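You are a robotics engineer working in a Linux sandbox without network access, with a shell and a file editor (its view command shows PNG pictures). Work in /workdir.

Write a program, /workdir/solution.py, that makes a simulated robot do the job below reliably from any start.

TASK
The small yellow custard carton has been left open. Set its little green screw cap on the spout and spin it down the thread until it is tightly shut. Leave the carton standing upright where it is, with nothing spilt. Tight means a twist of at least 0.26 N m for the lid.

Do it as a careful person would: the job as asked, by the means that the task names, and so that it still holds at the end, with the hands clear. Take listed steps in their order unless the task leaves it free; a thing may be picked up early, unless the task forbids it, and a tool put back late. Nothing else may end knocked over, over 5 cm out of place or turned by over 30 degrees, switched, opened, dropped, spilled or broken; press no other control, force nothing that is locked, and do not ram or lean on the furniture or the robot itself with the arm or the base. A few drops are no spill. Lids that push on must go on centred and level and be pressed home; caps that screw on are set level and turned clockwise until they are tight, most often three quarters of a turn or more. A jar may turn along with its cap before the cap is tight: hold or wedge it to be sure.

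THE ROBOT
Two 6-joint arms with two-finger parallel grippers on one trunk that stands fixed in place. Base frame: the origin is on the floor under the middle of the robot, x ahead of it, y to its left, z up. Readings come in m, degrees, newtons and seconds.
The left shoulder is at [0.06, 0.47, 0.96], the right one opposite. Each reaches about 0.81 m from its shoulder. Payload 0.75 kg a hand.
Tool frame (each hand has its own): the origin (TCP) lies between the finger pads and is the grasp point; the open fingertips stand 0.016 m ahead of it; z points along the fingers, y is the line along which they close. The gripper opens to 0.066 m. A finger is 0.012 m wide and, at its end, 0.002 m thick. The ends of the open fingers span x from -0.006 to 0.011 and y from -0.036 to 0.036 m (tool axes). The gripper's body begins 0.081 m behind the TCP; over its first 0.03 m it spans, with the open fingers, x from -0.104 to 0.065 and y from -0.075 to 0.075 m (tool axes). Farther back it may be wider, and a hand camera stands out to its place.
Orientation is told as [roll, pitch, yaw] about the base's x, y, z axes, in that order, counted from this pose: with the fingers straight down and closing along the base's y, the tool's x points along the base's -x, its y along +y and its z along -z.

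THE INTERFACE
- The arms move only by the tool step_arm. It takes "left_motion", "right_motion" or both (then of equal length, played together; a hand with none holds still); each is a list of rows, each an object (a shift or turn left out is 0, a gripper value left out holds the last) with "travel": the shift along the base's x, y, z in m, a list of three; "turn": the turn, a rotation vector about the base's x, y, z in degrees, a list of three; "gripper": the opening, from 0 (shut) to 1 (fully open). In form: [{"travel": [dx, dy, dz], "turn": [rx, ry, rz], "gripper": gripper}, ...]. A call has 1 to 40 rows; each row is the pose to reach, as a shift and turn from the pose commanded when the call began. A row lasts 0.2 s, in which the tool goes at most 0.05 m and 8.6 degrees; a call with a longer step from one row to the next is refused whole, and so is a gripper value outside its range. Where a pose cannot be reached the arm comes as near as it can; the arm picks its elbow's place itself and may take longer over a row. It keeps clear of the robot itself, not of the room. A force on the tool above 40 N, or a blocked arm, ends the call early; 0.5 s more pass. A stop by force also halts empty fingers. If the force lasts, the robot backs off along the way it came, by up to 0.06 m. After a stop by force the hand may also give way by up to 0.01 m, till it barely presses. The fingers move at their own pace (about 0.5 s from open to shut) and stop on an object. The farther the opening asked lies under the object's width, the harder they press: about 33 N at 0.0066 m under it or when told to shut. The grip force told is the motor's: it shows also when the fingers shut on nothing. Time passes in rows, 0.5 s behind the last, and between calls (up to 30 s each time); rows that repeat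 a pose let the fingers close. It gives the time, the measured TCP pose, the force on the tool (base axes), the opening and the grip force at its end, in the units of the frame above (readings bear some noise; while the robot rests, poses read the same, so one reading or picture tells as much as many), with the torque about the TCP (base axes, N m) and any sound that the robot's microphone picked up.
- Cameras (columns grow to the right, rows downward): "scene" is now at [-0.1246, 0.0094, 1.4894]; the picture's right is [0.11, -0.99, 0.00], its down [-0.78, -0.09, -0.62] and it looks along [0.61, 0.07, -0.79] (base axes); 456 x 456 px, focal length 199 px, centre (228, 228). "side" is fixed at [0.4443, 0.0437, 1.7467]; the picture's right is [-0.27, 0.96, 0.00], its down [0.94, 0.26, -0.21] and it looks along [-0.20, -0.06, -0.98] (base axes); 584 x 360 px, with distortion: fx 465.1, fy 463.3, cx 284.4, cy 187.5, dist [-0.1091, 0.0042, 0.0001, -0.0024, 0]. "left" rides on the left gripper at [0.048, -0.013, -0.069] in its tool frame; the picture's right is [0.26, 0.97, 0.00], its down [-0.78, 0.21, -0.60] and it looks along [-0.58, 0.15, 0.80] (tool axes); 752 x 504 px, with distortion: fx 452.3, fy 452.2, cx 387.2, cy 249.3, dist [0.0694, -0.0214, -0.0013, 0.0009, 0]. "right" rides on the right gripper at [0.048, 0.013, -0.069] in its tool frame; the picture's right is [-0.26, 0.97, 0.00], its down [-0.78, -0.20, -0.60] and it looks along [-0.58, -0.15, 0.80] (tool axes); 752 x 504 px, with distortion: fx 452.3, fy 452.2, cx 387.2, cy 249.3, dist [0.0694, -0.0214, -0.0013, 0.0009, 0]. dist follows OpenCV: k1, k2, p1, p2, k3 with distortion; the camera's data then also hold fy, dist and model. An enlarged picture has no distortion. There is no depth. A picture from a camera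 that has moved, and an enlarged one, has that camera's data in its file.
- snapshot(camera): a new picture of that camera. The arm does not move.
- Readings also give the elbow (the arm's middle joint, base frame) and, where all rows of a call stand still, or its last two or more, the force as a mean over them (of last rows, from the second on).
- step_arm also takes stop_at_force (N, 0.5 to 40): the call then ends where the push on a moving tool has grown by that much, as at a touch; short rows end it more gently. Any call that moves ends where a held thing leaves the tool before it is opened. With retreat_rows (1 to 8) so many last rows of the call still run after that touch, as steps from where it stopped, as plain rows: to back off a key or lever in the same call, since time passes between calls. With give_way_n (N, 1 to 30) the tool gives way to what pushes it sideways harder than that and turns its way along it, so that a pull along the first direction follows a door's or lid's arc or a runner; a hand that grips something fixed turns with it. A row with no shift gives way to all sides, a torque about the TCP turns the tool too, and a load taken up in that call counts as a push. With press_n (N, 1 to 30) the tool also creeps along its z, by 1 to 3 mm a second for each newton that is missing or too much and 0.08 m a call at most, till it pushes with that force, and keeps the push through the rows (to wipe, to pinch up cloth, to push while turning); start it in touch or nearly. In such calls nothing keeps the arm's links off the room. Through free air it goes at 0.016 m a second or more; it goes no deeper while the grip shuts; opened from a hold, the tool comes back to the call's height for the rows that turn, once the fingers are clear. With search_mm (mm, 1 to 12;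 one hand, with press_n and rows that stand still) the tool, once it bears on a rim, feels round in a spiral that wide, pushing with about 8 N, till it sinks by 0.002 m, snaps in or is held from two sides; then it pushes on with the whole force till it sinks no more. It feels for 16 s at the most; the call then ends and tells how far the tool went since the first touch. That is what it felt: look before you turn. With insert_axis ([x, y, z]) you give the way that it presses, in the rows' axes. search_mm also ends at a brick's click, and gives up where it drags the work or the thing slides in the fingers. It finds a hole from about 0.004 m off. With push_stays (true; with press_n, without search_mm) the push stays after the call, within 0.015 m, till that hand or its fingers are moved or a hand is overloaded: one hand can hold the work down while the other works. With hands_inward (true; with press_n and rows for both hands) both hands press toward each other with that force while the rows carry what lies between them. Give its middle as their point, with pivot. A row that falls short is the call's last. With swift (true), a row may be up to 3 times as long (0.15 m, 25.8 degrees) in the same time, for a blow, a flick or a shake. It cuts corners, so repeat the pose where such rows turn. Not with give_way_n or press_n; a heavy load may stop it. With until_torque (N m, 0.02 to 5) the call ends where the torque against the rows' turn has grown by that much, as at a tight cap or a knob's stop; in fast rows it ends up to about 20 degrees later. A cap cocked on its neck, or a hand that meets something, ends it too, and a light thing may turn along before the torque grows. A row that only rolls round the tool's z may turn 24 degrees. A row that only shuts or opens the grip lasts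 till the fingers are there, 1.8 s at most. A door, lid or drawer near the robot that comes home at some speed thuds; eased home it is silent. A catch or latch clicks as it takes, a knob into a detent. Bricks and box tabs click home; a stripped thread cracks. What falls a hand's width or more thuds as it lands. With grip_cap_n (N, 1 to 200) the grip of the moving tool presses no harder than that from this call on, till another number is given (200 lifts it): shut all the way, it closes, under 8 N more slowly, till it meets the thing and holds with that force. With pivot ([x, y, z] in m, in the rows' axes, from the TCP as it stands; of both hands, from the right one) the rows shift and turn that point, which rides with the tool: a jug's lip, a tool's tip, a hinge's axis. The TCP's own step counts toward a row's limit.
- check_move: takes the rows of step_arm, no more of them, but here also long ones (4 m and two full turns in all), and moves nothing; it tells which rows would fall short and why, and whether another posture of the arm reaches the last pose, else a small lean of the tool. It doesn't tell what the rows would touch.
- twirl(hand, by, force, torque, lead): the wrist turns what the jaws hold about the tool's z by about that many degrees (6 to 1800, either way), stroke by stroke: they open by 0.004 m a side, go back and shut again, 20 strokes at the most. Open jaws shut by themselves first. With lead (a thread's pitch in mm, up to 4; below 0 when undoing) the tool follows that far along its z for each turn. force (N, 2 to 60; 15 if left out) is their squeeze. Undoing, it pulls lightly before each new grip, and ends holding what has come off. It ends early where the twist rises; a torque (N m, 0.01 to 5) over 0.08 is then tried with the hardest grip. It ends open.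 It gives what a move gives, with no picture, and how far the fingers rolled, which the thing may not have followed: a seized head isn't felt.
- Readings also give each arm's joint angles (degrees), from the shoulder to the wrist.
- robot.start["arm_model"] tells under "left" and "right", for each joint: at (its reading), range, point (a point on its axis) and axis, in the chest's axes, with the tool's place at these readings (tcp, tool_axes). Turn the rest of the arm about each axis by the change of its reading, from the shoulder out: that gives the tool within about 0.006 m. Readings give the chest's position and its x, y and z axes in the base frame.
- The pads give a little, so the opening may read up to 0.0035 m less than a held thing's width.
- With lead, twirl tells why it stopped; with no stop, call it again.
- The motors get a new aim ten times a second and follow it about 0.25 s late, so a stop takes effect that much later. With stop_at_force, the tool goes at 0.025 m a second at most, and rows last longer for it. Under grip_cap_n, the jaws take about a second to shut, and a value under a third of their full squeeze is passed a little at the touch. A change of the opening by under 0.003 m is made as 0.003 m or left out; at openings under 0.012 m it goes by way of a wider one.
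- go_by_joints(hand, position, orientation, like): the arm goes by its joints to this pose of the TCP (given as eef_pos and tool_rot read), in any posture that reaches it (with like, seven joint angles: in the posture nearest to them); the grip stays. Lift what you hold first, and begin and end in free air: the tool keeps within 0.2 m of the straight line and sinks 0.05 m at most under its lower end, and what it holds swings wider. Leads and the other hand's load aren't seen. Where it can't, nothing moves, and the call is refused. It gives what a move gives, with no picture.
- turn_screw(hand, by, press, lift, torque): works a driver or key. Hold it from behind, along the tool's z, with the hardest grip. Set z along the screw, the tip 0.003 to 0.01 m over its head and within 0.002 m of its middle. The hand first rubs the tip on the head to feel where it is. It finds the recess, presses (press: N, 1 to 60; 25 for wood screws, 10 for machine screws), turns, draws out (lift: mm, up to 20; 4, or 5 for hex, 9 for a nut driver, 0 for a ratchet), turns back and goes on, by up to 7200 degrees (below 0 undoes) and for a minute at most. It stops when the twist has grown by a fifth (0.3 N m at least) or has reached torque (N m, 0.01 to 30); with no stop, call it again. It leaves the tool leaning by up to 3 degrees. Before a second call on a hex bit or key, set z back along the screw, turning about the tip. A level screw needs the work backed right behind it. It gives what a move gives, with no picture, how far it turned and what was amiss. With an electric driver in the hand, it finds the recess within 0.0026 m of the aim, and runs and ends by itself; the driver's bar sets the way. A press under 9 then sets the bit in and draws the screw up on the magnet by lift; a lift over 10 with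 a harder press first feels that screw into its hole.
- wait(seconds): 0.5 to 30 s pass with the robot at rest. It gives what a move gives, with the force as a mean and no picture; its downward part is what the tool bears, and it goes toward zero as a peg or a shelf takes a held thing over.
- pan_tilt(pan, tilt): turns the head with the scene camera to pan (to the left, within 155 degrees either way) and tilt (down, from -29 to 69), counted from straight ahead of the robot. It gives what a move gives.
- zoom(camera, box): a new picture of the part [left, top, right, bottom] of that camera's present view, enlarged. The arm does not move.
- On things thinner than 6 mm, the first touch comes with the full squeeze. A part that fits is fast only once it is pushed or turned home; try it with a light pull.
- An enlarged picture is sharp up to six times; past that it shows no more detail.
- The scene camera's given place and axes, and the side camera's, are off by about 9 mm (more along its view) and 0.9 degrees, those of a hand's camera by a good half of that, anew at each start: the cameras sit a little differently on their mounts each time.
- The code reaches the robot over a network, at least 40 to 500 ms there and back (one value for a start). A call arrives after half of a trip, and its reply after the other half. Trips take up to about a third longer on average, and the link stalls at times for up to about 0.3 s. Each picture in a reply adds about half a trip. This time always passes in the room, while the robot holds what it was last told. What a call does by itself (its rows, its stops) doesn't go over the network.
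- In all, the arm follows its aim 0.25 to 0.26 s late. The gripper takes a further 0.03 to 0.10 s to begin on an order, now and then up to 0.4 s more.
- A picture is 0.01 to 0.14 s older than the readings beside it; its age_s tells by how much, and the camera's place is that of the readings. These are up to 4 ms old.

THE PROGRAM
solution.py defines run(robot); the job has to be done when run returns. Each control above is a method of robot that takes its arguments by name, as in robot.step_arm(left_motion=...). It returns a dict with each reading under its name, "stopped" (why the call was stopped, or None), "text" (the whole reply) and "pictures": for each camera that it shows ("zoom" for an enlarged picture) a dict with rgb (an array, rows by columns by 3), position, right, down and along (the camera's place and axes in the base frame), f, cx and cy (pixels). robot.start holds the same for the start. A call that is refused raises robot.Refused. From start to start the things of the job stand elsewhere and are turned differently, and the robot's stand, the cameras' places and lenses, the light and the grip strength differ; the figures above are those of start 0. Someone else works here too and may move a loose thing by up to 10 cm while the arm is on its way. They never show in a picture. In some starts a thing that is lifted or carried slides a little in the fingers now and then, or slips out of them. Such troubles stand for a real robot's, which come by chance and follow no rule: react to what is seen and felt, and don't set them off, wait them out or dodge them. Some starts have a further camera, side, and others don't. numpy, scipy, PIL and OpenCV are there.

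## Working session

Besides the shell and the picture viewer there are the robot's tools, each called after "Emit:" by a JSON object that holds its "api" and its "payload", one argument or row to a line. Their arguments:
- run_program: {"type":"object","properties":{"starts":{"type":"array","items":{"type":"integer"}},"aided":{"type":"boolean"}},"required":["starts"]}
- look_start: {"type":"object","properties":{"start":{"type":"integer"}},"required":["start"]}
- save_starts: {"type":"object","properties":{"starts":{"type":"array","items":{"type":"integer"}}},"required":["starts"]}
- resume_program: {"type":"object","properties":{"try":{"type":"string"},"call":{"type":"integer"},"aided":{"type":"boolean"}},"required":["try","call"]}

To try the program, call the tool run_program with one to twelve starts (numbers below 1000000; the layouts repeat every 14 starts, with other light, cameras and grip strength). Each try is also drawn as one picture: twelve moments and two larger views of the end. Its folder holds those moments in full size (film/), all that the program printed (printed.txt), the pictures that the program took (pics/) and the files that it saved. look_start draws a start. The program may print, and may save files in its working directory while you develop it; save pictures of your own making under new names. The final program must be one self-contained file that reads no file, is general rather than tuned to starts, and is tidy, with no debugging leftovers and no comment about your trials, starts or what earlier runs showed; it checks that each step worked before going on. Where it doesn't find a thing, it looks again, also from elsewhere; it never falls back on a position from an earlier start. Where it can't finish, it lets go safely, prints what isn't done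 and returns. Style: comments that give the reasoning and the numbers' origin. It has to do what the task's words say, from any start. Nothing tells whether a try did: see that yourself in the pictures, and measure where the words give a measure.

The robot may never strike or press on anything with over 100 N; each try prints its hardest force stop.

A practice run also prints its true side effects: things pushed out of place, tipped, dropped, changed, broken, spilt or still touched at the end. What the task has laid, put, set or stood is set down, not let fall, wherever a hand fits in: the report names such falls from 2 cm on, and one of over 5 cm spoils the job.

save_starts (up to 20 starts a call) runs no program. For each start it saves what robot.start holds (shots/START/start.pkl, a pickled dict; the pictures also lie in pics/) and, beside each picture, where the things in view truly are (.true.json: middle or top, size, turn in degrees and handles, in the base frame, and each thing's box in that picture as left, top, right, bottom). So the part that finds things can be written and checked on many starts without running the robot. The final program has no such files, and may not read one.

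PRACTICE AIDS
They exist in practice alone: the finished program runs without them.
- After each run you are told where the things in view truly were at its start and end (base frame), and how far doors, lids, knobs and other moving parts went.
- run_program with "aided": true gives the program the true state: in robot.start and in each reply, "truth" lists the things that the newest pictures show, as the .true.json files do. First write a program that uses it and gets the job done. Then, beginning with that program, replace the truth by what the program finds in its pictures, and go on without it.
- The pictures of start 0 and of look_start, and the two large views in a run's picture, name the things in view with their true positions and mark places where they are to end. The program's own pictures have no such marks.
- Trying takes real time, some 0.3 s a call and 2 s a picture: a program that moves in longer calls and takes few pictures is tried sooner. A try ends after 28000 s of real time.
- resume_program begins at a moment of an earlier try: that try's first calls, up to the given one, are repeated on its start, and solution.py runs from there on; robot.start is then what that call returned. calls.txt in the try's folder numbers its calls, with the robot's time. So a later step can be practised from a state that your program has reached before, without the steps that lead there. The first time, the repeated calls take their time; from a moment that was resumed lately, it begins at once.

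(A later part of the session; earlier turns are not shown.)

```bash
cd /workdir; cat src/2_arm.py src/3_plan.py
```

```text
# ---------------------------------------------------------------- arms

JOINTS = [0, 1, 3, 4, 5, 6]  # the third of the seven readings belongs to a fixed joint
UPPER_ARM, FOREARM, WRIST = 0.306, 0.300, 0.200  # link lengths in the arm model
# The joints are springs with dry friction. From the readings of slow free moves: the degrees
# that a joint trails its aim per N m, and the N m that friction takes forward and backward.
GIVE = np.radians([0.25, 0.45, 0.25, 1.4, 0.7, 0.0])
FRICTION = np.array([[0.43, 1.8, 1.5, 0.09, 0.37, 0.0], [-0.43, -3.3, -2.0, -0.09, -0.37, 0.0]])
FULL_GAP = 0.066
CLOSE_UP = np.array([400, 268])  # pixels of a hand's picture that hold the cap and the carton's top


def line(start, end, step, turn_step):
    """Poses from start (left out) to end, at most step and turn_step apart."""
    shift, turned = end[0] - start[0], turn_vector(end[1] @ start[1].T)
    count = int(np.ceil(max(norm(shift) / step, norm(turned) / turn_step, 1)))
    return [(start[0] + shift * s, turn(turned * s) @ start[1])
            for s in np.arange(1, count + 1) / count]


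def box_about(pixel, size, whole):
    corner = np.clip(pixel - size / 2, 0, whole - size).astype(int)
    return [*corner.tolist(), *(corner + size).tolist()]


class Arm:
    """An arm with its camera. Its readings are some millimetres and degrees off, but camera
    and fingers are off alike, so what it sees from close by is where it has to go."""

    def __init__(self, robot, hand):
        self.robot, self.hand, self.side = robot, hand, 1 if hand == 'left' else -1
        model, chest = robot.start['arm_model'][hand], np.array(robot.start['chest position'])
        self.zero_angles = np.radians(model['at'])[JOINTS]
        self.zero_place = chest + model['tcp']
        self.zero_axes = Rotation.from_matrix(np.transpose(model['tool_axes'])).as_matrix()
        self.pivots = chest + np.array(model['point'])[JOINTS]
        self.hinges = [unit(model['axis'][joint]) for joint in JOINTS]
        self.shoulder = self.pivots[1]
        self.other = self.mount = None
        self.stalled = False  # whether its last move ended at the torque asked for
        self.camera_error = np.zeros(3)
        self.sense(robot.start)
        self.aim = self.angles + self.efforts * GIVE

    @property
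    def pose(self):
        return self.place, self.axes

    def forward(self, angles):
        """The tool's place and axes at these joint angles, and its Jacobian."""
        R, shift, hinges, pivots = np.eye(3), np.zeros(3), [], []
        for hinge, pivot, angle in zip(self.hinges, self.pivots, angles - self.zero_angles):
            hinges.append(R @ hinge)
            pivots.append(R @ pivot + shift)
            joint = turn(hinge * np.degrees(angle))
            shift, R = shift + R @ (pivot - joint @ pivot), R @ joint
        place = R @ self.zero_place + shift
        jacobian = np.c_[np.cross(hinges, place - np.array(pivots)), hinges].T
        return place, R @ self.zero_axes, jacobian

    def inverse(self, place, axes, angles):
        for _ in range(50):
            at, R, jacobian = self.forward(angles)
            miss = np.r_[place - at, np.radians(turn_vector(axes @ R.T))]
            if np.abs(miss).max() < 1e-6:
                break
            step = np.linalg.solve(jacobian.T @ jacobian + 1e-6 * np.eye(6), jacobian.T @ miss)
            angles = angles + step * min(1, 0.3 / np.abs(step).max())
        return angles

    def sense(self, reply):
        def reading(name):
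            return np.array(reply[f'{self.hand}_{name}'], float)

        self.place, self.gap = reading('eef_pos'), float(reading('finger_gap'))
        self.axes = Rotation.from_euler('xyz', reading('tool_rot'), degrees=True).as_matrix() @ FINGERS_DOWN
        self.angles = self.inverse(*self.pose, np.radians(reading('joint angles'))[JOINTS])
        # The force told comes from the arm's three motors and the torque from the wrist's three.
        jacobian, force = self.forward(self.angles)[2], reading('wrist_force')
        load = np.r_[force, np.cross(-WRIST * self.axes[:, 2], force)]
        self.efforts = -np.r_[(jacobian.T @ load)[:3], (jacobian[3:].T @ reading('wrist_torque'))[3:]]

    def call(self, control, aim=None, **arguments):
        """Run a control that moves this arm, and keep track of the joint angles it aims at."""
        reply = control(**arguments)
        self.sense(reply)
        self.other.sense(reply)
        felt = self.angles + self.efforts * GIVE
        self.aim = felt if aim is None or reply['stopped'] else aim + 0.4 * (felt - aim)
        self.stalled = 'torque grew' in (reply['stopped'] or '')
        if reply['stopped'] and not self.stalled:
            raise Trouble(f"the {self.hand} arm was stopped: {reply['stopped']}")

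    def step(self, rows, aim=None, **options):
        self.call(self.robot.step_arm, aim, **{f'{self.hand}_motion': rows}, **options)

    def follow(self, path, opening=None, push=None, rest=1, **options):
        """Go through these poses, aiming each joint ahead by its friction and its share of push (N).

        Without a push, a joint that sticks keeps the effort that it has built up that way.
        """
        angles = goal = self.angles
        built_up, friction = self.aim - self.angles, np.zeros(6)
        aims = [self.forward(self.aim)[:2]]
        for pose in path:
            angles = self.inverse(*pose, angles)
            moves = np.abs(angles - goal) > np.radians(0.06)  # about 0.5 mm at the tool
            friction = np.where(moves, np.where(angles > goal, *FRICTION), friction)
            goal, lead = np.where(moves, angles, goal), friction * GIVE
            if push is None:
                lead = np.where(built_up * np.sign(lead) > np.abs(lead), built_up, lead) * (lead != 0)
            else:
                lead = lead + GIVE * (self.forward(angles)[2][:3].T @ push)
            aims += line(aims[-1], self.forward(goal + lead)[:2], 0.045, 8.0)
        grip = {} if opening is None else {'gripper': opening}
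        rows = [{'travel': (place - aims[0][0]).tolist(),
                 'turn': turn_vector(axes @ aims[0][1].T).tolist(), **grip}
                for place, axes in aims[1:] + aims[-1:] * rest]
        # Over a long way the model's small errors add up, and the felt aim is the better one.
        short = np.abs(goal - self.angles).max() < 0.1
        self.step(rows, goal + lead if short else None, **options)

    def move(self, place, axes, step=0.025, opening=None, push=None):
        path = line(self.pose, (place, axes), step, 5.0)
        for first in range(0, len(path), 28):
            self.follow(path[first:first + 28], opening, push)
        if norm(place - self.place) > 0.025 or norm(turn_vector(axes @ self.axes.T)) > 8:
            raise Trouble(f'the {self.hand} arm fell short of its goal')

    def settle(self, place, axes, tolerance, step=0.008):
        """Move, and go on correcting what friction leaves."""
        for _ in range(6):
            self.move(place, axes, step)
            if norm((place - self.place) * [1, 1, 0.75]) < tolerance:
                return

    def grip(self, opening, force=200):
        """Work the fingers where the hand is, taking all strain out of the arm."""
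        self.follow([self.pose], opening, rest=5, grip_cap_n=force)

    def press(self, direction):
        """Creep along direction, by 2 cm at the most, until the hand bears on something lightly."""
        self.step([{}] * 6, press_n=3, insert_axis=direction.tolist())

    def go_by_joints(self, place, axes):
        """Go to a pose for which the wrist may have to bend the other way, sparing the forearm
        a half turn."""
        angles = wrap(np.degrees(self.inverse(place, axes, self.angles)))
        if abs(angles[3]) > 90:
            angles = wrap(angles * [1, 1, 1, 1, -1, 1] + [0, 0, 0, 180, 0, 180])
        orientation = Rotation.from_matrix(axes @ FINGERS_DOWN).as_euler('xyz', degrees=True)
        self.call(self.robot.go_by_joints, hand=self.hand, position=place.tolist(),
                  orientation=orientation.tolist(), like=np.insert(angles, 2, 0).tolist())

    def snapshot(self):
        picture = self.robot.snapshot(camera=self.hand)['pictures'][self.hand]
        view = View(picture, -self.axes @ self.camera_error)
        view.hide_fingers(*self.pose, self.gap)
        return view

    def look(self, point):
        """An enlarged view about this point."""
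        pixel = self.mount.project((point - self.place) @ self.axes)
        box = box_about(pixel, CLOSE_UP, self.mount.size)
        view = View(self.robot.zoom(camera=self.hand, box=box)['pictures']['zoom'],
                    -self.axes @ self.camera_error)
        view.hide_fingers(*self.pose, self.gap)
        return view

    def looks(self, point, reach):
        """Views of a point, each with how far round it to search. The picture ends 2 cm under
        the fingers' line, so each further one is taken from a step back."""
        for tries in range(3):
            if tries:
                self.move(self.place - 0.012 * level(heading_of(self.axes[:, 2])), self.axes, 0.006)
            yield self.look(point), reach + 0.008 * tries

    def calibrate(self):
        """Find how the camera really sits, from where it sees the open fingertips."""
        view = View(self.robot.snapshot(camera=self.hand)['pictures'][self.hand])
        outline = finger_outline(self.gap)
        rough = view.search(outline, *self.pose, 0.016, 0.016, 0.4)
        fingers = view.refine(outline, rough.place, rough.axes, slack=0.01)
        if fingers.quality < 0.75:
            return False
        self.camera_error = (fingers.place - self.place) @ self.axes
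        view.eye, view.axes = (view.eye - self.place) @ self.axes, view.axes @ self.axes
        self.mount = view
        return True


# ---------------------------------------------------------------- planning

COUNTER = 0.89  # height of the counter's top
RIM_HEIGHT = COUNTER + CARTON_HEIGHT
TRAVEL_HEIGHT = RIM_HEIGHT + 0.055  # here a leaning hand and its cap pass 3 cm over the spout
# Boxes (middle, half sizes, axes) to keep out of: the shelf overhead, the row of things under it.
FURNITURE = [(np.array([0.75, 0.0, 1.32]), np.array([0.2, 1.0, 0.1]), np.eye(3)),
             (np.array([0.82, 0.0, COUNTER]), np.array([0.2, 1.0, 0.085]), np.eye(3))]
# The hand as balls (x, y, z, radius): its rail, bracket, camera and wrist, and one finger.
HAND_BALLS = np.array([(0, y, -0.092, 0.026) for y in (-0.052, -0.026, 0, 0.026, 0.052)]
                      + [(-0.045, 0, -0.105, 0.024), (-0.078, 0, -0.11, 0.032), (0.055, 0, -0.078, 0.032),
                         (0, 0, -0.14, 0.04), (0, 0, -0.2, 0.04)])
FINGER_BALLS = np.array([(0.003, 0.002, 0.01, 0.007), (0.002, 0.005, -0.004, 0.011),
                         (0, 0.009, -0.025, 0.016), (0, 0.015, -0.055, 0.024)])
CAP_OPENING = 0.7  # leaves 1 cm on either side of the cap
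STANDOFF = 0.05  # from this far back the camera sees a thing that is 2 cm out of its place
HOVER = 0.012  # this far over their grasp, the fingertips clear the cap
# Room is the least margin that a pose leaves. AMPLE covers the head camera's error.
AMPLE, TIGHT_ROOM = 0.03, 0.012

Grasp = namedtuple('Grasp', 'room heading lean')
Stroke = namedtuple('Stroke', 'first last lean')


def standing(place, yaw=0.0):
    return Fit(1.0, np.asarray(place, float), upright(UP, yaw))


def backed_off(pose, distance=STANDOFF):
    return pose[0] - distance * pose[1][:, 2], pose[1]


def cap_grasp(cap, heading, lean, rise=0.0):
    """The tool's pose astride the cap, the fingertips' lowest corner 2 mm over its rim.

    The tips reach 4 mm past its axis, for on their very ends the cap slips at half the twist.
    To rise, the hand backs off along the fingers, which keeps the cap in its picture.
    """
    axes, slant = orient(heading, lean, cap.axis), np.radians(lean)
    tip = upright(cap.axis) @ (0.004 * level(heading) + (0.002 + TIP_HALF * np.sin(slant)) * UP)
    return backed_off((cap.place + tip - axes @ TIP, axes), rise / np.cos(slant))


def carton_grasp(carton, heading, back=0.0):
    """The tool's pose astride the carton's width, all but level, 3 cm under its top.

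    That is as high as the fingers fit under the other hand, and the camera clears the counter.
    Farther back the hand points down more, to see more of the carton.
    """
    place = upright(carton.axis) @ (-0.033 * UP - (0.024 + back) * level(heading))
    return carton.place + place, orient(heading, 88 - 110 * back, carton.axis)


def balls(pose, opening=CAP_OPENING):
    finger = FINGER_BALLS + [0, opening * FULL_GAP / 2, 0, 0]
    found = np.r_[HAND_BALLS, finger, finger * [1, -1, 1, 1]]
    return np.c_[pose[0] + found[:, :3] @ pose[1].T, found[:, 3]]


def room(arm, poses, carton=None, other_hand=None):
    """The least margin of these poses: to things, to the ends of reach, to a straight wrist."""
    boxes = list(FURNITURE)
    if carton:
        boxes.append((carton.place + CARTON_MIDDLE, CARTON_HALF + [0.002, 0.002, 0.011], carton.axes))
    margins = []
    for place, axes in poses:
        out = place - WRIST * axes[:, 2] - arm.shoulder
        span = norm(out)
        cosine = (span ** 2 + FOREARM ** 2 - UPPER_ARM ** 2) / (2 * span * FOREARM)
        slope = np.arcsin(out[2] / span) - np.arccos(min(cosine, 1.0))
        bend = angle_between(np.cos(slope) * level(heading_of(out)) + np.sin(slope) * UP, axes[:, 2])
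        # Within 2.5 cm of full stretch, or 8 degrees of a straight wrist, small moves get coarse.
        margins += [2 * (0.582 - span), span - 0.2, 0.002 * (bend - 6)]
        hand = balls((place, axes))
        for middle, half, box_axes in boxes:
            outside = np.maximum(np.abs((hand[:, :3] - middle) @ box_axes) - half, 0)
            margins.append((norm(outside, axis=1) - hand[:, 3]).min())
        if other_hand is not None:
            apart = norm(hand[:, None, :3] - other_hand[:, :3], axis=2)
            margins.append((apart - hand[:, 3:] - other_hand[:, 3]).min())
    return min(margins)


def headings(arm, place, step):
    """The headings from which an arm may come at a place, the straightest first."""
    return heading_of(place - arm.shoulder) + np.array(sorted(range(-90, 91, step), key=abs))


def plan_grasp(arm, cap, lean, carton=None):
    """The straightest way to hold the cap at this place that leaves ample room, or else the most."""
    best = Grasp(-1.0, 0.0, lean)
    for heading in headings(arm, cap.place, 10):
        pose = cap_grasp(cap, heading, lean)
        near = backed_off(pose)
        above = np.r_[near[0][:2], max(near[0][2], TRAVEL_HEIGHT)], near[1]
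        found = min(room(arm, [pose, near] + line(near, above, 0.04, 90), carton), AMPLE)
        if found > best.room:
            best = Grasp(found, heading, lean)
        if found == AMPLE:
            break
    return best


def plan_carry(arms, cap, goal, carton):
    """The arm and grasp that take the cap to the goal with the most room, and that room.

    The cap keeps its lean in the fingers. Under 30 degrees the camera sees too little of its
    wall; over 45 the camera would touch the counter.
    """
    def obstacle(thing):
        return carton if thing.place[2] < RIM_HEIGHT - 0.03 else None

    plans = []
    for arm in sorted(arms, key=lambda arm: norm(goal.place - arm.shoulder)):
        for lean in (35, 40, 30, 45):
            pick, put = (plan_grasp(arm, thing, lean, obstacle(thing)) for thing in (cap, goal))
            plans.append((min(pick.room, put.room), arm, pick))
            if plans[-1][0] == AMPLE:
                return plans[-1]
    return max(plans, key=lambda plan: plan[0])


def plan_stroke(arm, cap, other_hand=None):
    """The longest clockwise arc about the capped spout, up to 70 degrees, at a low lean."""
    fan = np.sort(headings(arm, cap.place, 5))[::-1]
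    best, best_score = None, 0.0
    for lean in (35, 45, 55, 65):
        rooms = [room(arm, [cap_grasp(cap, heading, lean, rise) for rise in (0, HOVER)],
                      other_hand=other_hand) for heading in fan]
        for first in range(len(fan)):
            for last in range(first + 6, min(first + 15, len(fan))):
                least = min(*rooms[first:last + 1], AMPLE)
                skew = abs(fan[first] + fan[last] - fan[0] - fan[-1]) / 2
                score = fan[first] - fan[last] + 1500 * least - 0.7 * (lean - 35) - 0.05 * skew
                if least >= TIGHT_ROOM and score > best_score:
                    best, best_score = Stroke(fan[first], fan[last], lean), score
    return best


def plan_hold(holder, turner, carton):
    """The heading from which the holder can take the carton and leave room for strokes, or None.

    The fingers span only the carton's width; they square it up if it is 10 degrees askew.
    """
    straight = heading_of(carton.place - holder.shoulder)
    along = wrap(carton.yaw - straight, 180)
    for askew in (0, 5, 10):
        heading = straight + along - np.sign(along) * askew
        poses = [carton_grasp(carton, heading, back) for back in (0, 0.05, 0.11)]
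        if room(holder, poses) >= TIGHT_ROOM:
            stroke = plan_stroke(turner, carton, balls(poses[0], 1.0))
            if stroke and stroke.first - stroke.last >= 45:
                return heading
    return None
```

```bash
cd /workdir; cat src/4_job.py; cat src/9_dev.py; cat build.sh sumry.py show.py
```

```text
# ---------------------------------------------------------------- the job

# A fit is believed from this quality on, which lies between what true and false fits reach.
# Less of the white spout shows than of the cap, and less again with the cap on it.
SURE_CAP, SURE_SPOUT, SURE_CAPPED, SURE_CARTON = 0.55, 0.45, 0.35, 0.5
# The pictures tell the cap's depth to 0.5 mm.
ON_THREAD, SNUG = SEATED - 0.0012, DOWN - 0.0007
TWIST = 0.35  # N m: a third over the 0.26 asked for, and under what makes the fingers slip


def in_work_area(place):
    return 0.25 < place[0] < 0.72 and abs(place[1]) < 0.5


def holds_cap(arm):
    return abs(arm.gap - 2 * CAP_RADIUS) < 0.004


class Job:
    def __init__(self, robot):
        self.robot = robot
        left, right = self.arms = [Arm(robot, 'left'), Arm(robot, 'right')]
        left.other, right.other = right, left
        self.carton = self.cap = None  # as the last survey found them
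        self.carrier = self.held = self.lean = None  # the arm with the loose cap, and how it has it
        self.turner = self.holder = None  # the arms that are at the cap and at the carton
        self.capped = self.depth = self.yaw = None  # as the turning hand last saw them
        self.seen_from = np.inf  # and from which heading
        self.home = None  # the carton before any stroke, as that hand saw it
        self.seated = self.tight = False

    # ------------------------------------------------------------ getting about

    def travel(self, arm, pose, opening=None):
        """Go to a pose by way of the free air over the carton."""
        self.rise(arm)
        arm.move(np.r_[pose[0][:2], max(pose[0][2], TRAVEL_HEIGHT)], pose[1], opening=opening)
        if pose[0][2] < TRAVEL_HEIGHT:
            self.check_carton_stayed()
            arm.move(*pose)

    def rise(self, arm):
        if arm.place[2] < TRAVEL_HEIGHT - 0.015:
            arm.move(*backed_off(arm.pose), step=0.012)
        if arm.place[2] < TRAVEL_HEIGHT - 0.015:
            arm.move(np.r_[arm.place[:2], TRAVEL_HEIGHT], arm.axes)

    def park(self, arm, heading=-20):
        """Wait at the side, out of the head camera's way."""
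        pose = np.array([0.3, 0.42 * arm.side, 1.12]), orient(heading * arm.side, 25)
        if arm is self.holder:
            arm.grip(1.0)
            arm.move(*backed_off(arm.pose, 0.06), step=0.012)
            arm.move(arm.place - 0.08 * arm.axes[:, 2] + 0.08 * UP, arm.axes)
            arm.go_by_joints(*pose)
            self.holder = None
        elif norm(pose[0] - arm.place) > 0.02 or norm(turn_vector(pose[1] @ arm.axes.T)) > 5:
            if arm is not self.carrier and arm.gap < 0.04:
                arm.grip(CAP_OPENING)
            self.rise(arm)
            arm.move(*pose, step=0.03)

    def clear_away(self):
        self.turner = None
        for arm in sorted(self.arms, key=lambda arm: arm is self.holder):
            self.park(arm)

    def get_ready(self):
        self.clear_away()
        for arm in self.arms:
            for heading in (-20, -45, 5, -65):  # the fingers need a light background
                self.park(arm, heading)
                if arm.calibrate():
                    break
            else:
                raise Trouble(f'the {arm.hand} camera does not show its fingers')

    # ------------------------------------------------------------ finding things

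    def overview(self, camera):
        return View(self.robot.snapshot(camera=camera)['pictures'][camera])

    def overviews(self):
        """Cameras to search with, each time from another point of view."""
        yield 'scene'
        if 'side' in self.robot.start['pictures']:
            yield 'side'
        self.robot.pan_tilt(pan=0, tilt=45)
        yield 'scene'
        for arm in self.arms:  # from the sides, the hands see behind the carton
            for heading in (-55, -80):
                arm.move(np.array([0.42, 0.3 * arm.side, 1.11]), orient(heading * arm.side, 15))
                yield arm.hand
            self.park(arm)

    def enlarged(self, camera, view, place):
        """A view of the 28 cm about a place."""
        size = np.minimum(np.full(2, int(280 * view.pixels_per_mm(place))), view.size)
        box = box_about(view.project(place), size, view.size)
        return View(self.robot.zoom(camera=camera, box=box)['pictures']['zoom'])

    def find_carton(self, camera, view):
        tried = []
        for pixel, _ in view.patches(YELLOW):
            middle = view.at_height(pixel, RIM_HEIGHT - 0.04)
            if in_work_area(middle) and len(tried) < 3 and all(norm(middle - t) > 0.06 for t in tried):
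                tried.append(middle)
                close = self.enlarged(camera, view, middle)
                fit = close.locate_carton(carton_outline, middle + 0.04 * UP, range(0, 180, 12), 0.06)
                if fit.quality > SURE_CARTON:  # at this range, height tells distance better than size
                    return standing(close.at_height(close.project(fit.place), RIM_HEIGHT), fit.yaw)
        return None

    def find_cap(self, view):
        for pixel, area in view.patches(GREEN):
            height = RIM_HEIGHT - DOWN  # it may be on the carton
            if norm((view.at_height(pixel, height) - self.carton.place)[:2]) > 0.04:
                height = COUNTER
            place = view.at_height(pixel, height + CAP_HEIGHT / 2)
            if in_work_area(place) and area < (50 * view.pixels_per_mm(place)) ** 2:
                return standing(place - CAP_HEIGHT / 2 * UP)
        return None

    def survey(self, with_cap):
        self.clear_away()
        self.carton = self.cap = None
        for camera in self.overviews():
            view = self.overview(camera)
            self.carton = self.carton or self.find_carton(camera, view)
            if self.carton and with_cap:
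                self.cap = self.find_cap(view)
            if self.carton and (self.cap or not with_cap):
                return
        raise Trouble('the cap is not in sight' if self.carton else 'the carton is not in sight')

    def check_carton_stayed(self):
        """The arm may hide the carton, but whatever shows of it must be in the old place."""
        view = self.overview('scene')
        for pixel, _ in view.patches(YELLOW)[:1]:
            shifts = [norm((view.at_height(pixel, height) - self.carton.place)[:2])
                      for height in np.linspace(COUNTER, RIM_HEIGHT, 8)]
            if 0.04 < min(shifts) < 0.2:
                raise Trouble('the carton has been moved')

    # ------------------------------------------------------------ setting the cap on

    def see_cap(self, arm, guess, reach):
        for view, reach in arm.looks(guess.place, reach):
            cap = view.locate(cap_outline, guess.place, guess.axis, reach)
            if cap.quality > SURE_CAP:
                return cap
        raise Trouble('the cap is not where it was')

    def take_cap(self, arm, cap, heading, lean):
        """From hovering, get the fingers round the cap to within 2 mm, and shut them."""
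        for _ in range(5):
            arm.settle(*cap_grasp(cap, heading, lean), 0.0013)
            cap = cap._replace(place=self.see_cap(arm, cap, 0.008).place)
            if norm(cap_grasp(cap, heading, lean)[0] - arm.place) < 0.002:
                arm.grip(0.0)
                if holds_cap(arm):
                    return cap
                break
        raise Trouble('the fingers do not get hold of the cap')

    def carried(self):
        """The place and axis of the cap in the fingers."""
        place, axes = self.carrier.pose
        return place + axes @ self.held[0], axes @ self.held[1]

    def note_held(self, cap):
        self.held = (cap.place - self.carrier.place) @ self.carrier.axes, cap.axis @ self.carrier.axes

    def see_held(self, view):
        """The cap in the fingers, where it may have slid."""
        if not holds_cap(self.carrier):
            raise Trouble('the cap is not in the fingers')
        cap = view.locate(cap_outline, *self.carried(), 0.008)
        if cap.quality < SURE_CAP:
            raise Trouble('the cap does not show clearly in the fingers')
        self.note_held(cap)
        return cap

    def pick(self, arm, grasp):
        _, heading, lean = grasp
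        self.travel(arm, backed_off(cap_grasp(self.cap, heading, lean)), CAP_OPENING)
        cap = self.see_cap(arm, self.cap, 0.035)
        arm.settle(*cap_grasp(cap, heading, lean, HOVER), 0.003, step=0.012)
        cap = self.take_cap(arm, self.see_cap(arm, cap, 0.012), heading, lean)
        self.carrier, self.lean = arm, lean
        self.note_held(cap)
        arm.move(arm.place + 0.015 * UP, arm.axes, step=0.008)
        self.see_held(arm.look(self.carried()[0]))

    def carrying_pose(self, goal, rise, heading=None):
        """The tool's pose that has the held cap square over goal."""
        axes = self.carrier.axes if heading is None else orient(heading, self.lean)
        axes = swing(axes @ self.held[1], goal.axis) @ axes
        return goal.place + rise * goal.axis - axes @ self.held[0], axes

    def set_down(self, spot):
        arm = self.carrier
        heading = plan_grasp(arm, spot, self.lean, self.carton).heading
        self.travel(arm, backed_off(self.carrying_pose(spot, 0.0, heading)))
        arm.settle(*self.carrying_pose(spot, 0.014), 0.003, step=0.012)
        for _ in range(2):
            arm.press(-UP)
        arm.grip(CAP_OPENING)
        self.carrier = None

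    def free_spots(self):
        """Places on the counter before and beside the carton, 4 cm or more from its edge."""
        spots = [np.r_[self.carton.place[:2], COUNTER] + distance * level(heading)
                 for distance in (0.14, 0.18) for heading in (180, 210, 150, 240, 120, 270)]
        return [standing(spot) for spot in spots if spot[0] > 0.345 and abs(spot[1]) < 0.25]

    def fetch_cap(self):
        margin, arm, grasp = plan_carry(self.arms, self.cap, self.carton, self.carton)
        if margin < 0.02:
            # The arm that reaches the spout finds the carton in its way: bring the cap round first.
            plans = [(plan_carry(self.arms, self.cap, spot, self.carton),
                      plan_carry(self.arms, spot, self.carton, self.carton)[0], spot)
                     for spot in self.free_spots()]
            there, onward, spot = max(plans, key=lambda plan: min(plan[0][0], plan[1]))
            if min(there[0], onward) > margin + 0.005:
                self.pick(*there[1:])
                self.set_down(spot)
                self.survey(with_cap=True)
                margin, arm, grasp = plan_carry(self.arms, self.cap, self.carton, self.carton)
        if margin < 0.005:
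            raise Trouble('no arm can take the cap to the spout')
        self.pick(arm, grasp)

    def see_spout(self, guess, reach):
        for view, reach in self.carrier.looks((guess.place + self.carried()[0]) / 2, reach):
            view.hide_cap(self.see_held(view))
            spout = view.locate(spout_outline, guess.place, guess.axis, reach)
            if spout.quality > SURE_SPOUT:
                return spout
        raise Trouble('the spout is not where it was')

    def seat_cap(self):
        """The cap has under 1 mm of play on the spout, less than the arm's scatter. So it is
        aimed at the middle again and again, sliding lightly on the rim, till it sinks."""
        arm, spout = self.carrier, self.carton
        heading = plan_grasp(arm, spout, self.lean).heading
        self.travel(arm, backed_off(self.carrying_pose(spout, 0.0, heading)))
        spout = self.see_spout(spout, 0.035)
        arm.move(*self.carrying_pose(spout, 0.016), step=0.012)
        for _ in range(5):
            spout = self.see_spout(spout, 0.012)
            arm.settle(*self.carrying_pose(spout, 0.007), 0.0015)
            spout = self.see_spout(spout, 0.008)
            arm.settle(*self.carrying_pose(spout, 0.003), 0.001)
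            seat = self.carrying_pose(spout, -SEATED)
            for _ in range(6):
                arm.move(*seat, step=0.002, push=-1.0 * spout.axis)
                sunk = (arm.place - seat[0]) @ spout.axis < 0.001
                if sunk:
                    break
            # A cap that has caught the thread would lift the carton, so in doubt it is let go.
            place, axis = self.carried()
            cap, depth = arm.look(place).locate_capped(place, axis, 0.006)
            if depth > ON_THREAD if cap.quality > SURE_SPOUT else sunk:
                arm.grip(CAP_OPENING)
                self.carrier, self.turner, self.capped = None, arm, spout._replace(place=place)
                self.hover(heading, self.lean)
                return
            arm.move(arm.place + 0.012 * spout.axis, arm.axes, step=0.004)
        raise Trouble('the cap does not go onto the spout')

    def cap_is_on(self):
        """Whether the cap that the survey found sits on the thread already."""
        if self.cap.place[2] < RIM_HEIGHT - 0.03:
            return False
        with suppress(Trouble):
            self.come_to_cap()
            if self.depth > ON_THREAD:
                return True
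        self.survey(with_cap=True)
        return False

    def put_cap_on(self):
        if self.carrier and not holds_cap(self.carrier):
            self.carrier = None
        self.survey(with_cap=not self.carrier)
        if not self.carrier and not self.cap_is_on():
            self.fetch_cap()
        if self.carrier:
            self.seat_cap()
        if self.depth < ON_THREAD:
            raise Trouble('the cap did not stay level on the spout')
        self.seated = True
        print(f'The cap sits {1e3 * self.depth:.1f} mm deep on the spout.')

    # ------------------------------------------------------------ screwing it down

    def see_capped(self, reach):
        for view, reach in self.turner.looks(self.capped.place, reach):
            cap, depth = view.locate_capped(self.capped.place, self.capped.axis, reach)
            if cap.quality > SURE_CAPPED:
                self.capped, self.depth = cap, depth
                return view
        raise Trouble('the cap does not show on the spout')

    def hover(self, heading, lean):
        """Bring the open fingers over the cap from this side, and measure cap and carton."""
        arm = self.turner
        low = (cap_grasp(self.capped, heading, lean, HOVER)[0] - arm.place) @ self.capped.axis
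        if low > 0.005:
            arm.move(arm.place + low * self.capped.axis, arm.axes, step=0.006)
        arm.settle(*cap_grasp(self.capped, heading, lean, HOVER), 0.004)
        view = self.see_capped(0.014)
        cap = self.capped
        view.hide_cap(cap)
        yaw = view.carton_yaw(cap.place + self.depth * cap.axis, cap.axis)
        self.yaw = yaw if self.yaw is None else self.yaw + wrap(yaw - self.yaw, 180)
        self.seen_from = heading
        return cap

    def carton_seen(self):
        return standing(self.capped.place + self.depth * UP, self.yaw)

    def nearer_arm(self):
        return min(self.arms, key=lambda arm: norm(self.carton.place - arm.shoulder))

    def come_to_cap(self):
        """Bring the nearer arm over the capped spout that the last survey found."""
        self.turner, self.capped = self.nearer_arm(), self.carton
        lean = self.next_stroke().lean
        heading = plan_grasp(self.turner, self.capped, lean).heading
        self.travel(self.turner, backed_off(cap_grasp(self.capped, heading, lean)), CAP_OPENING)
        self.see_capped(0.035)
        self.hover(heading, lean)

    def be_at_cap(self):
        if self.turner is not self.nearer_arm():
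            before = self.carton_seen()
            self.survey(with_cap=False)
            self.come_to_cap()
            now = self.carton_seen()
            if self.home and norm(now.place - before.place) > 0.03:  # someone has given it a new place
                self.home = standing(now.place, self.home.yaw + wrap(now.yaw - before.yaw, 180))
        self.home = self.home or self.carton_seen()

    def next_stroke(self):
        stroke = plan_stroke(self.turner, self.capped, self.holder and balls(self.holder.pose, 1.0))
        if not stroke:
            raise Trouble('there is no room to turn the cap')
        return stroke

    def turn_cap(self, first, last, lean, press=5):
        """One stroke from heading first to heading last, pressing (N) to follow the thread.
        Tells whether it stalled at the full twist.

        The arm's error changes with the heading, so the cap is measured from both ends of the arc.
        """
        arm = self.turner
        end = self.capped if abs(self.seen_from - last) < 8 else self.hover(last, lean)
        start = self.take_cap(arm, self.hover(first, lean), first, lean)
        if not self.holder and self.depth > SNUG:
            # A free carton wanders as it turns. Up to 1 cm a stroke it can be led back without tipping.
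            stray = (self.home.place - end.place) * [1, 1, 0]
            end = end._replace(place=end.place + stray * min(1, 0.008 / (norm(stray) + 1e-9)))
        axes = upright(start.axis)
        frames = line((start.place, axes), (end.place, upright(end.axis, last - first)), 1, 4)
        grip = (arm.place - start.place) @ axes, axes.T @ arm.axes
        arm.follow([(place + R @ grip[0], R @ grip[1]) for place, R in frames],
                   push=-press * start.axis, rest=2, until_torque=TWIST)
        stalled = arm.stalled
        arm.follow([arm.pose], rest=0)  # or the hand would drop as the fingers open
        arm.grip(CAP_OPENING)
        self.capped = end
        self.hover(last, lean)
        return stalled

    def turn_into_reach(self):
        """The heading from which the other hand can hold the carton. Where there is none yet,
        screw on without it: once the cap is snug, the carton turns along."""
        for _ in range(10):
            carton = self.carton_seen()
            for needed in range(0, 180, 10):
                turned = standing(carton.place, carton.yaw - needed)
                heading = plan_hold(self.turner.other, self.turner, turned)
                if heading is not None:
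                    break
            else:
                raise Trouble('the other hand does not reach the carton')
            if not needed:
                return heading
            first, last, lean = self.next_stroke()
            loose = 360 * max(SNUG - self.depth, 0) / PITCH
            self.turn_cap(min(first, last + loose + needed + 15), last, lean)
        raise Trouble('the carton does not turn to where it can be held')

    def hold_carton(self, heading):
        arm, carton = self.turner.other, self.carton_seen()
        first, last, lean = plan_stroke(self.turner, carton, balls(carton_grasp(carton, heading), 1.0))
        self.hover(last if self.turner.side > 0 else first, lean)  # as far from that hand as can be
        arm.grip(1.0)
        place, axes = carton_grasp(carton, heading, 0.15)
        self.holder = arm
        arm.go_by_joints(place + 0.08 * UP, axes)
        # A level hand truly lies up to 5 cm and 8 degrees from its readings, so it comes in by sight.
        for back, reach in ((0.11, 0.07), (0.05, 0.025), (0.0, 0.012)):
            for lower in (0.0, 0.008, -0.008):
                place, axes = carton_grasp(carton, heading, back)
                arm.settle(place - lower * UP, axes, 0.003, step=0.012)
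                fit = arm.snapshot().locate_carton(carton_part(0.04), carton.place, [carton.yaw],
                                                   reach, carton.axis)
                if fit.quality > SURE_CARTON:
                    carton = fit
                    break
            else:
                raise Trouble('the carton does not show to the holding hand')
        arm.settle(*carton_grasp(carton, heading), 0.0013)
        arm.grip(0.0, force=20)  # enough for twice the twist, and easy on the card
        if abs(arm.gap - 2 * CARTON_HALF[1]) > 0.008:
            raise Trouble('the fingers missed the carton')
        self.seen_from = np.inf  # the grip may have shifted it

    def tighten(self):
        """The cap is tight when it is down, and two strokes in a row stall with the carton held."""
        self.be_at_cap()
        self.hold_carton(self.turn_into_reach())
        held_at, stalls = self.yaw, 0
        for _ in range(12):
            first, last, lean = self.next_stroke()
            stalled = self.turn_cap(min(first, last + 40) if stalls else first, last, lean)
            print(f'The cap is {1e3 * self.depth:.1f} mm deep'
                  + (f' and stands a twist of {TWIST} N m.' if stalled else '.'))
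            if abs(self.yaw - held_at) > 25:
                raise Trouble('the carton turns in the fingers')
            stalls = stalls + 1 if stalled and self.depth > SNUG else 0
            if stalls == 2:
                self.tight = True
                return
        raise Trouble('the cap does not get tight')

    def put_back(self):
        """Let go of the carton and turn it back by its cap, which takes a tenth of the cap's twist."""
        if self.holder and self.turner:
            self.park(self.holder)
        self.be_at_cap()
        for _ in range(6):
            first, last, lean = self.next_stroke()
            askew = self.home.yaw - self.yaw
            if abs(askew) < 10:  # the arm's own error makes up to 7 degrees
                return
            if askew > 0:
                self.turn_cap(max(last, first - askew), first, lean, press=0)
            else:
                self.turn_cap(first, max(last, first + askew), lean, press=0)
        raise Trouble('the carton does not turn back')

    # ------------------------------------------------------------ the whole

    def work(self):
        """Do the steps that are left."""
        if not all(arm.mount for arm in self.arms):
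            self.get_ready()
        if not self.seated:
            self.put_cap_on()
        if not self.tight:
            self.tighten()
        self.leave()

    def leave(self):
        if self.carrier and holds_cap(self.carrier):
            self.survey(with_cap=False)
            self.set_down(max(self.free_spots(), key=lambda spot: plan_grasp(
                self.carrier, spot, self.lean, self.carton).room))
        if self.home:
            self.put_back()
        self.clear_away()

    def attempt(self, step, tries):
        for _ in range(tries):
            try:
                step()
                return True
            except (Trouble, self.robot.Refused) as trouble:
                print(f'Trouble: {trouble}.')
                self.turner = None  # whatever comes next begins with a fresh look
        return False


def run(robot):
    job = Job(robot)
    if job.attempt(job.work, 6):
        print('The carton is tightly shut.')
        return
    if not job.attempt(job.leave, 1):
        job.attempt(job.clear_away, 2)
        print('Not done: things may not stand as they stood.')
    if not job.tight:
        print('Not done: the cap is', 'not known to be tight.' if job.seated else 'not on the spout.')


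# ---- development wrapper
import sys, time, pickle as _pk
sys.path.insert(0, '/workdir')
import lib as _lib
np.set_printoptions(precision=1, suppress=True, linewidth=200)
_T = open('trace.txt', 'w')
_S = {'n': 0, 'truth': ''}
def _t(*a):
    print(_S['n'], *a, file=_T); _T.flush()
_print = print
def print(*a, **k):
    _print(*a, **k)
    if 'file' not in k: _print(_S['n'], '>>>', *a, file=_T); _T.flush()
class _Log(_lib.Logged):
    def _put(s, name, k, r):
        super()._put(name, k, r); _S['n'] += name != 'start'
        if r.get('truth') is not None:
            _S['truth'] = ' '.join('%s %s y%d t%d' % (x['name'][:3], np.round(np.array(x['centre']) * 1e3).astype(int), x['yaw'], x['tilt']) if x else '-' for x in (_lib.thing(r, 'lid'), _lib.thing(r, 'custard carton')))
def _wrapfit(name):
    f = getattr(View, name)
    def g(self, *a, **k):
        _S['d'] = _S.get('d', 0) + 1
        r = f(self, *a, **k); _S['d'] -= 1
        if not _S['d']:
            if name == 'carton_yaw': _t('    yaw %.0f' % r)
            else:
                fit = r if isinstance(r, Fit) else r[0]
                _t('   ', (a[0].__name__ if name == 'locate' else name)[:13], 'q%.2f' % fit.quality, fit.place * 1e3, fit.axis[:2] * 57.3, 'yaw %.0f' % fit.yaw if 'carton' in name else '', '' if fit is r else 'depth %.1f' % (r[1] * 1e3), _S['truth'])
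        return r
    setattr(View, name, g)
for _n in ('locate', 'locate_carton', 'locate_capped', 'carton_yaw'): _wrapfit(_n)
def _wraparm(name):
    f = getattr(Arm, name)
    def g(self, *a, **k):
        _S['a'] = _S.get('a', 0) + 1
        try: return f(self, *a, **k)
        finally:
            _S['a'] -= 1
            if not _S['a']:
                _t(' ', self.hand[0].upper(), name, self.place * 1e3, _lib.headtilt(self.axes).round().astype(int), ('err %s' % ((self.place - a[0]) * 1e3)) if name in ('move', 'settle') else 'gap %.1f eff %s %.2f %s' % (self.gap * 1e3, self.efforts[:5], self.efforts[5], ('STALL ' if self.stalled else '') + _S['truth']))
    setattr(Arm, name, g)
for _n in ('move', 'settle', 'grip', 'press', 'go_by_joints', 'follow'): _wraparm(_n)
def _wrapjob(name):
    f = getattr(Job, name)
    def g(self, *a, **k):
        _t('==', name, *[np.round(x) if isinstance(x, (float, np.floating, int)) else getattr(x, 'hand', x) for x in a if not isinstance(x, Fit)]); return f(self, *a, **k)
    setattr(Job, name, g)
for _n in ('survey', 'pick', 'set_down', 'seat_cap', 'turn_cap', 'hold_carton', 'put_back'): _wrapjob(_n)
_run = run
def run(robot):
    _run(_Log(robot))

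class _Stop(BaseException): pass
class _Hybrid:
    """replays the first n calls of a logged try, then goes live"""
    def __init__(s, live, tryname, n, stop=False):
        s._L = _lib.readlog('/workdir/runs/' + tryname); s._live, s._n, s._i, s._stop = live, n, 0, stop
        s.start, s.Refused = s._L[0][2], live.Refused
    def __getattr__(s, name):
        def f(**k):
            if s._i == s._n and s._stop: s._stop = False; raise _Stop
            s._i += 1
            if s._i > s._n: return getattr(s._live, name)(**k)
            n, kk, r = s._L[s._i]; assert n == name, (n, name, s._i); return r
        return f
def _job_at(robot, tryname, n):
    job = Job(_Log(_Hybrid(robot, tryname, n, True)))
    try:
        job.attempt(job.work, 6)
    except _Stop: pass
    return job
#!/bin/bash
cd /workdir
if [ "$1" = final ]; then cat src/[1-4]_*.py > solution.py; else cat src/[1-4]_*.py src/9_dev.py > solution.py; fi
python3 -m py_compile solution.py && wc -l solution.py
"""one-line summaries from the dev traces"""
import sys,glob,re,lib,numpy as np
for d in sorted(glob.glob('runs/%s_*'%sys.argv[1])):
    L=lib.readlog(d,False); t=0; rel=None; c0=None; worst=0; tilt=0
    for n,k,r in L:
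        a,b=lib.thing(r,'lid'),lib.thing(r,'custard carton')
        if b:
            c0=c0 or b; c1=b; worst=max(worst,np.linalg.norm(np.subtract(b['centre'],c0['centre']))); tilt=max(tilt,b['tilt'])
        if a and b and a['centre'][2]<1.0255 and a['centre'][2]>1.01 and np.linalg.norm(np.subtract(a['centre'],b['centre'])[:2])<0.012:
            x=a['yaw']-b['yaw']; t+=0 if rel is None else (rel-x+180)%360-180; rel=x
    T=open(d+'/trace.txt').read()
    q={k:sorted(float(x) for x in re.findall(k+r'\w* q(\d\.\d+)',T)) for k in('cap_outl','spout','locate_capped','locate_carton')}
    print(d[5:],'calls',len(L),'turned',t,'carton moved %.0f (max %.0f) yaw %.0f tilt %d'%(1e3*np.linalg.norm(np.subtract(c1['centre'],c0['centre'])),1e3*worst,(c1['yaw']-c0['yaw']+180)%360-180,tilt),'strokes',T.count('== turn_cap'),'minq',[v[:2] for v in q.values()],'grip',max(r['left_gripper_force'] for n,k,r in L if 'left_gripper_force' in r),re.findall(r'(\d+) >>> Trouble: (.{0,50})',T))
import sys,cv2,sheet,numpy as np
from replay import *
def show(run,calls,out='v/a.png',cols=2,w=700,patch=None):
    g=load(run); F=Fake(run); V=g['View']; old=V.refine; ims={}
    def refine(self,outline,place,axes,*a,**k):
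        f=old(self,outline,place,axes,*a,**k)
        if F.i in calls: ims.setdefault(F.i,[self,{}])[1][outline.__name__]=(outline,f)
        return f
    V.refine=refine; g['print']=lambda *a:None
    class Stop(BaseException): pass
    oi=V.__init__
    def init(self,*a,**k):
        if F.i>max(calls): raise Stop
        oi(self,*a,**k)
    V.__init__=init
    try: g['run'](F)
    except (Stop,IndexError): pass
    L=[]
    for i,(v,fits) in ims.items():
        im=np.clip(v.rgb[...,::-1],0,255).astype(np.uint8).copy(); im[v.hidden>0]=im[v.hidden>0]*0.8+np.array([0,0,30])
        for outline,f in fits.values():
            found,px,nr=v.lay_out(outline,f.place,f.axes); e,met,shown=v.nearest_edges(px,nr,found[:,6],max(2,round(0.4*v.pixels_per_mm(f.place))))
            for u,m,s in zip(px,met,shown):
                if s: cv2.circle(im,tuple(np.round(u).astype(int).tolist()),2,(255,255,0) if m else (0,0,255),-1)
        cv2.putText(im,str(i),(5,25),0,0.8,(0,255,255),2); L.append(im)
    sheet.sheet(L,out,cols,w)
if __name__=='__main__': show(sys.argv[1],[int(a) for a in sys.argv[2:]])
```

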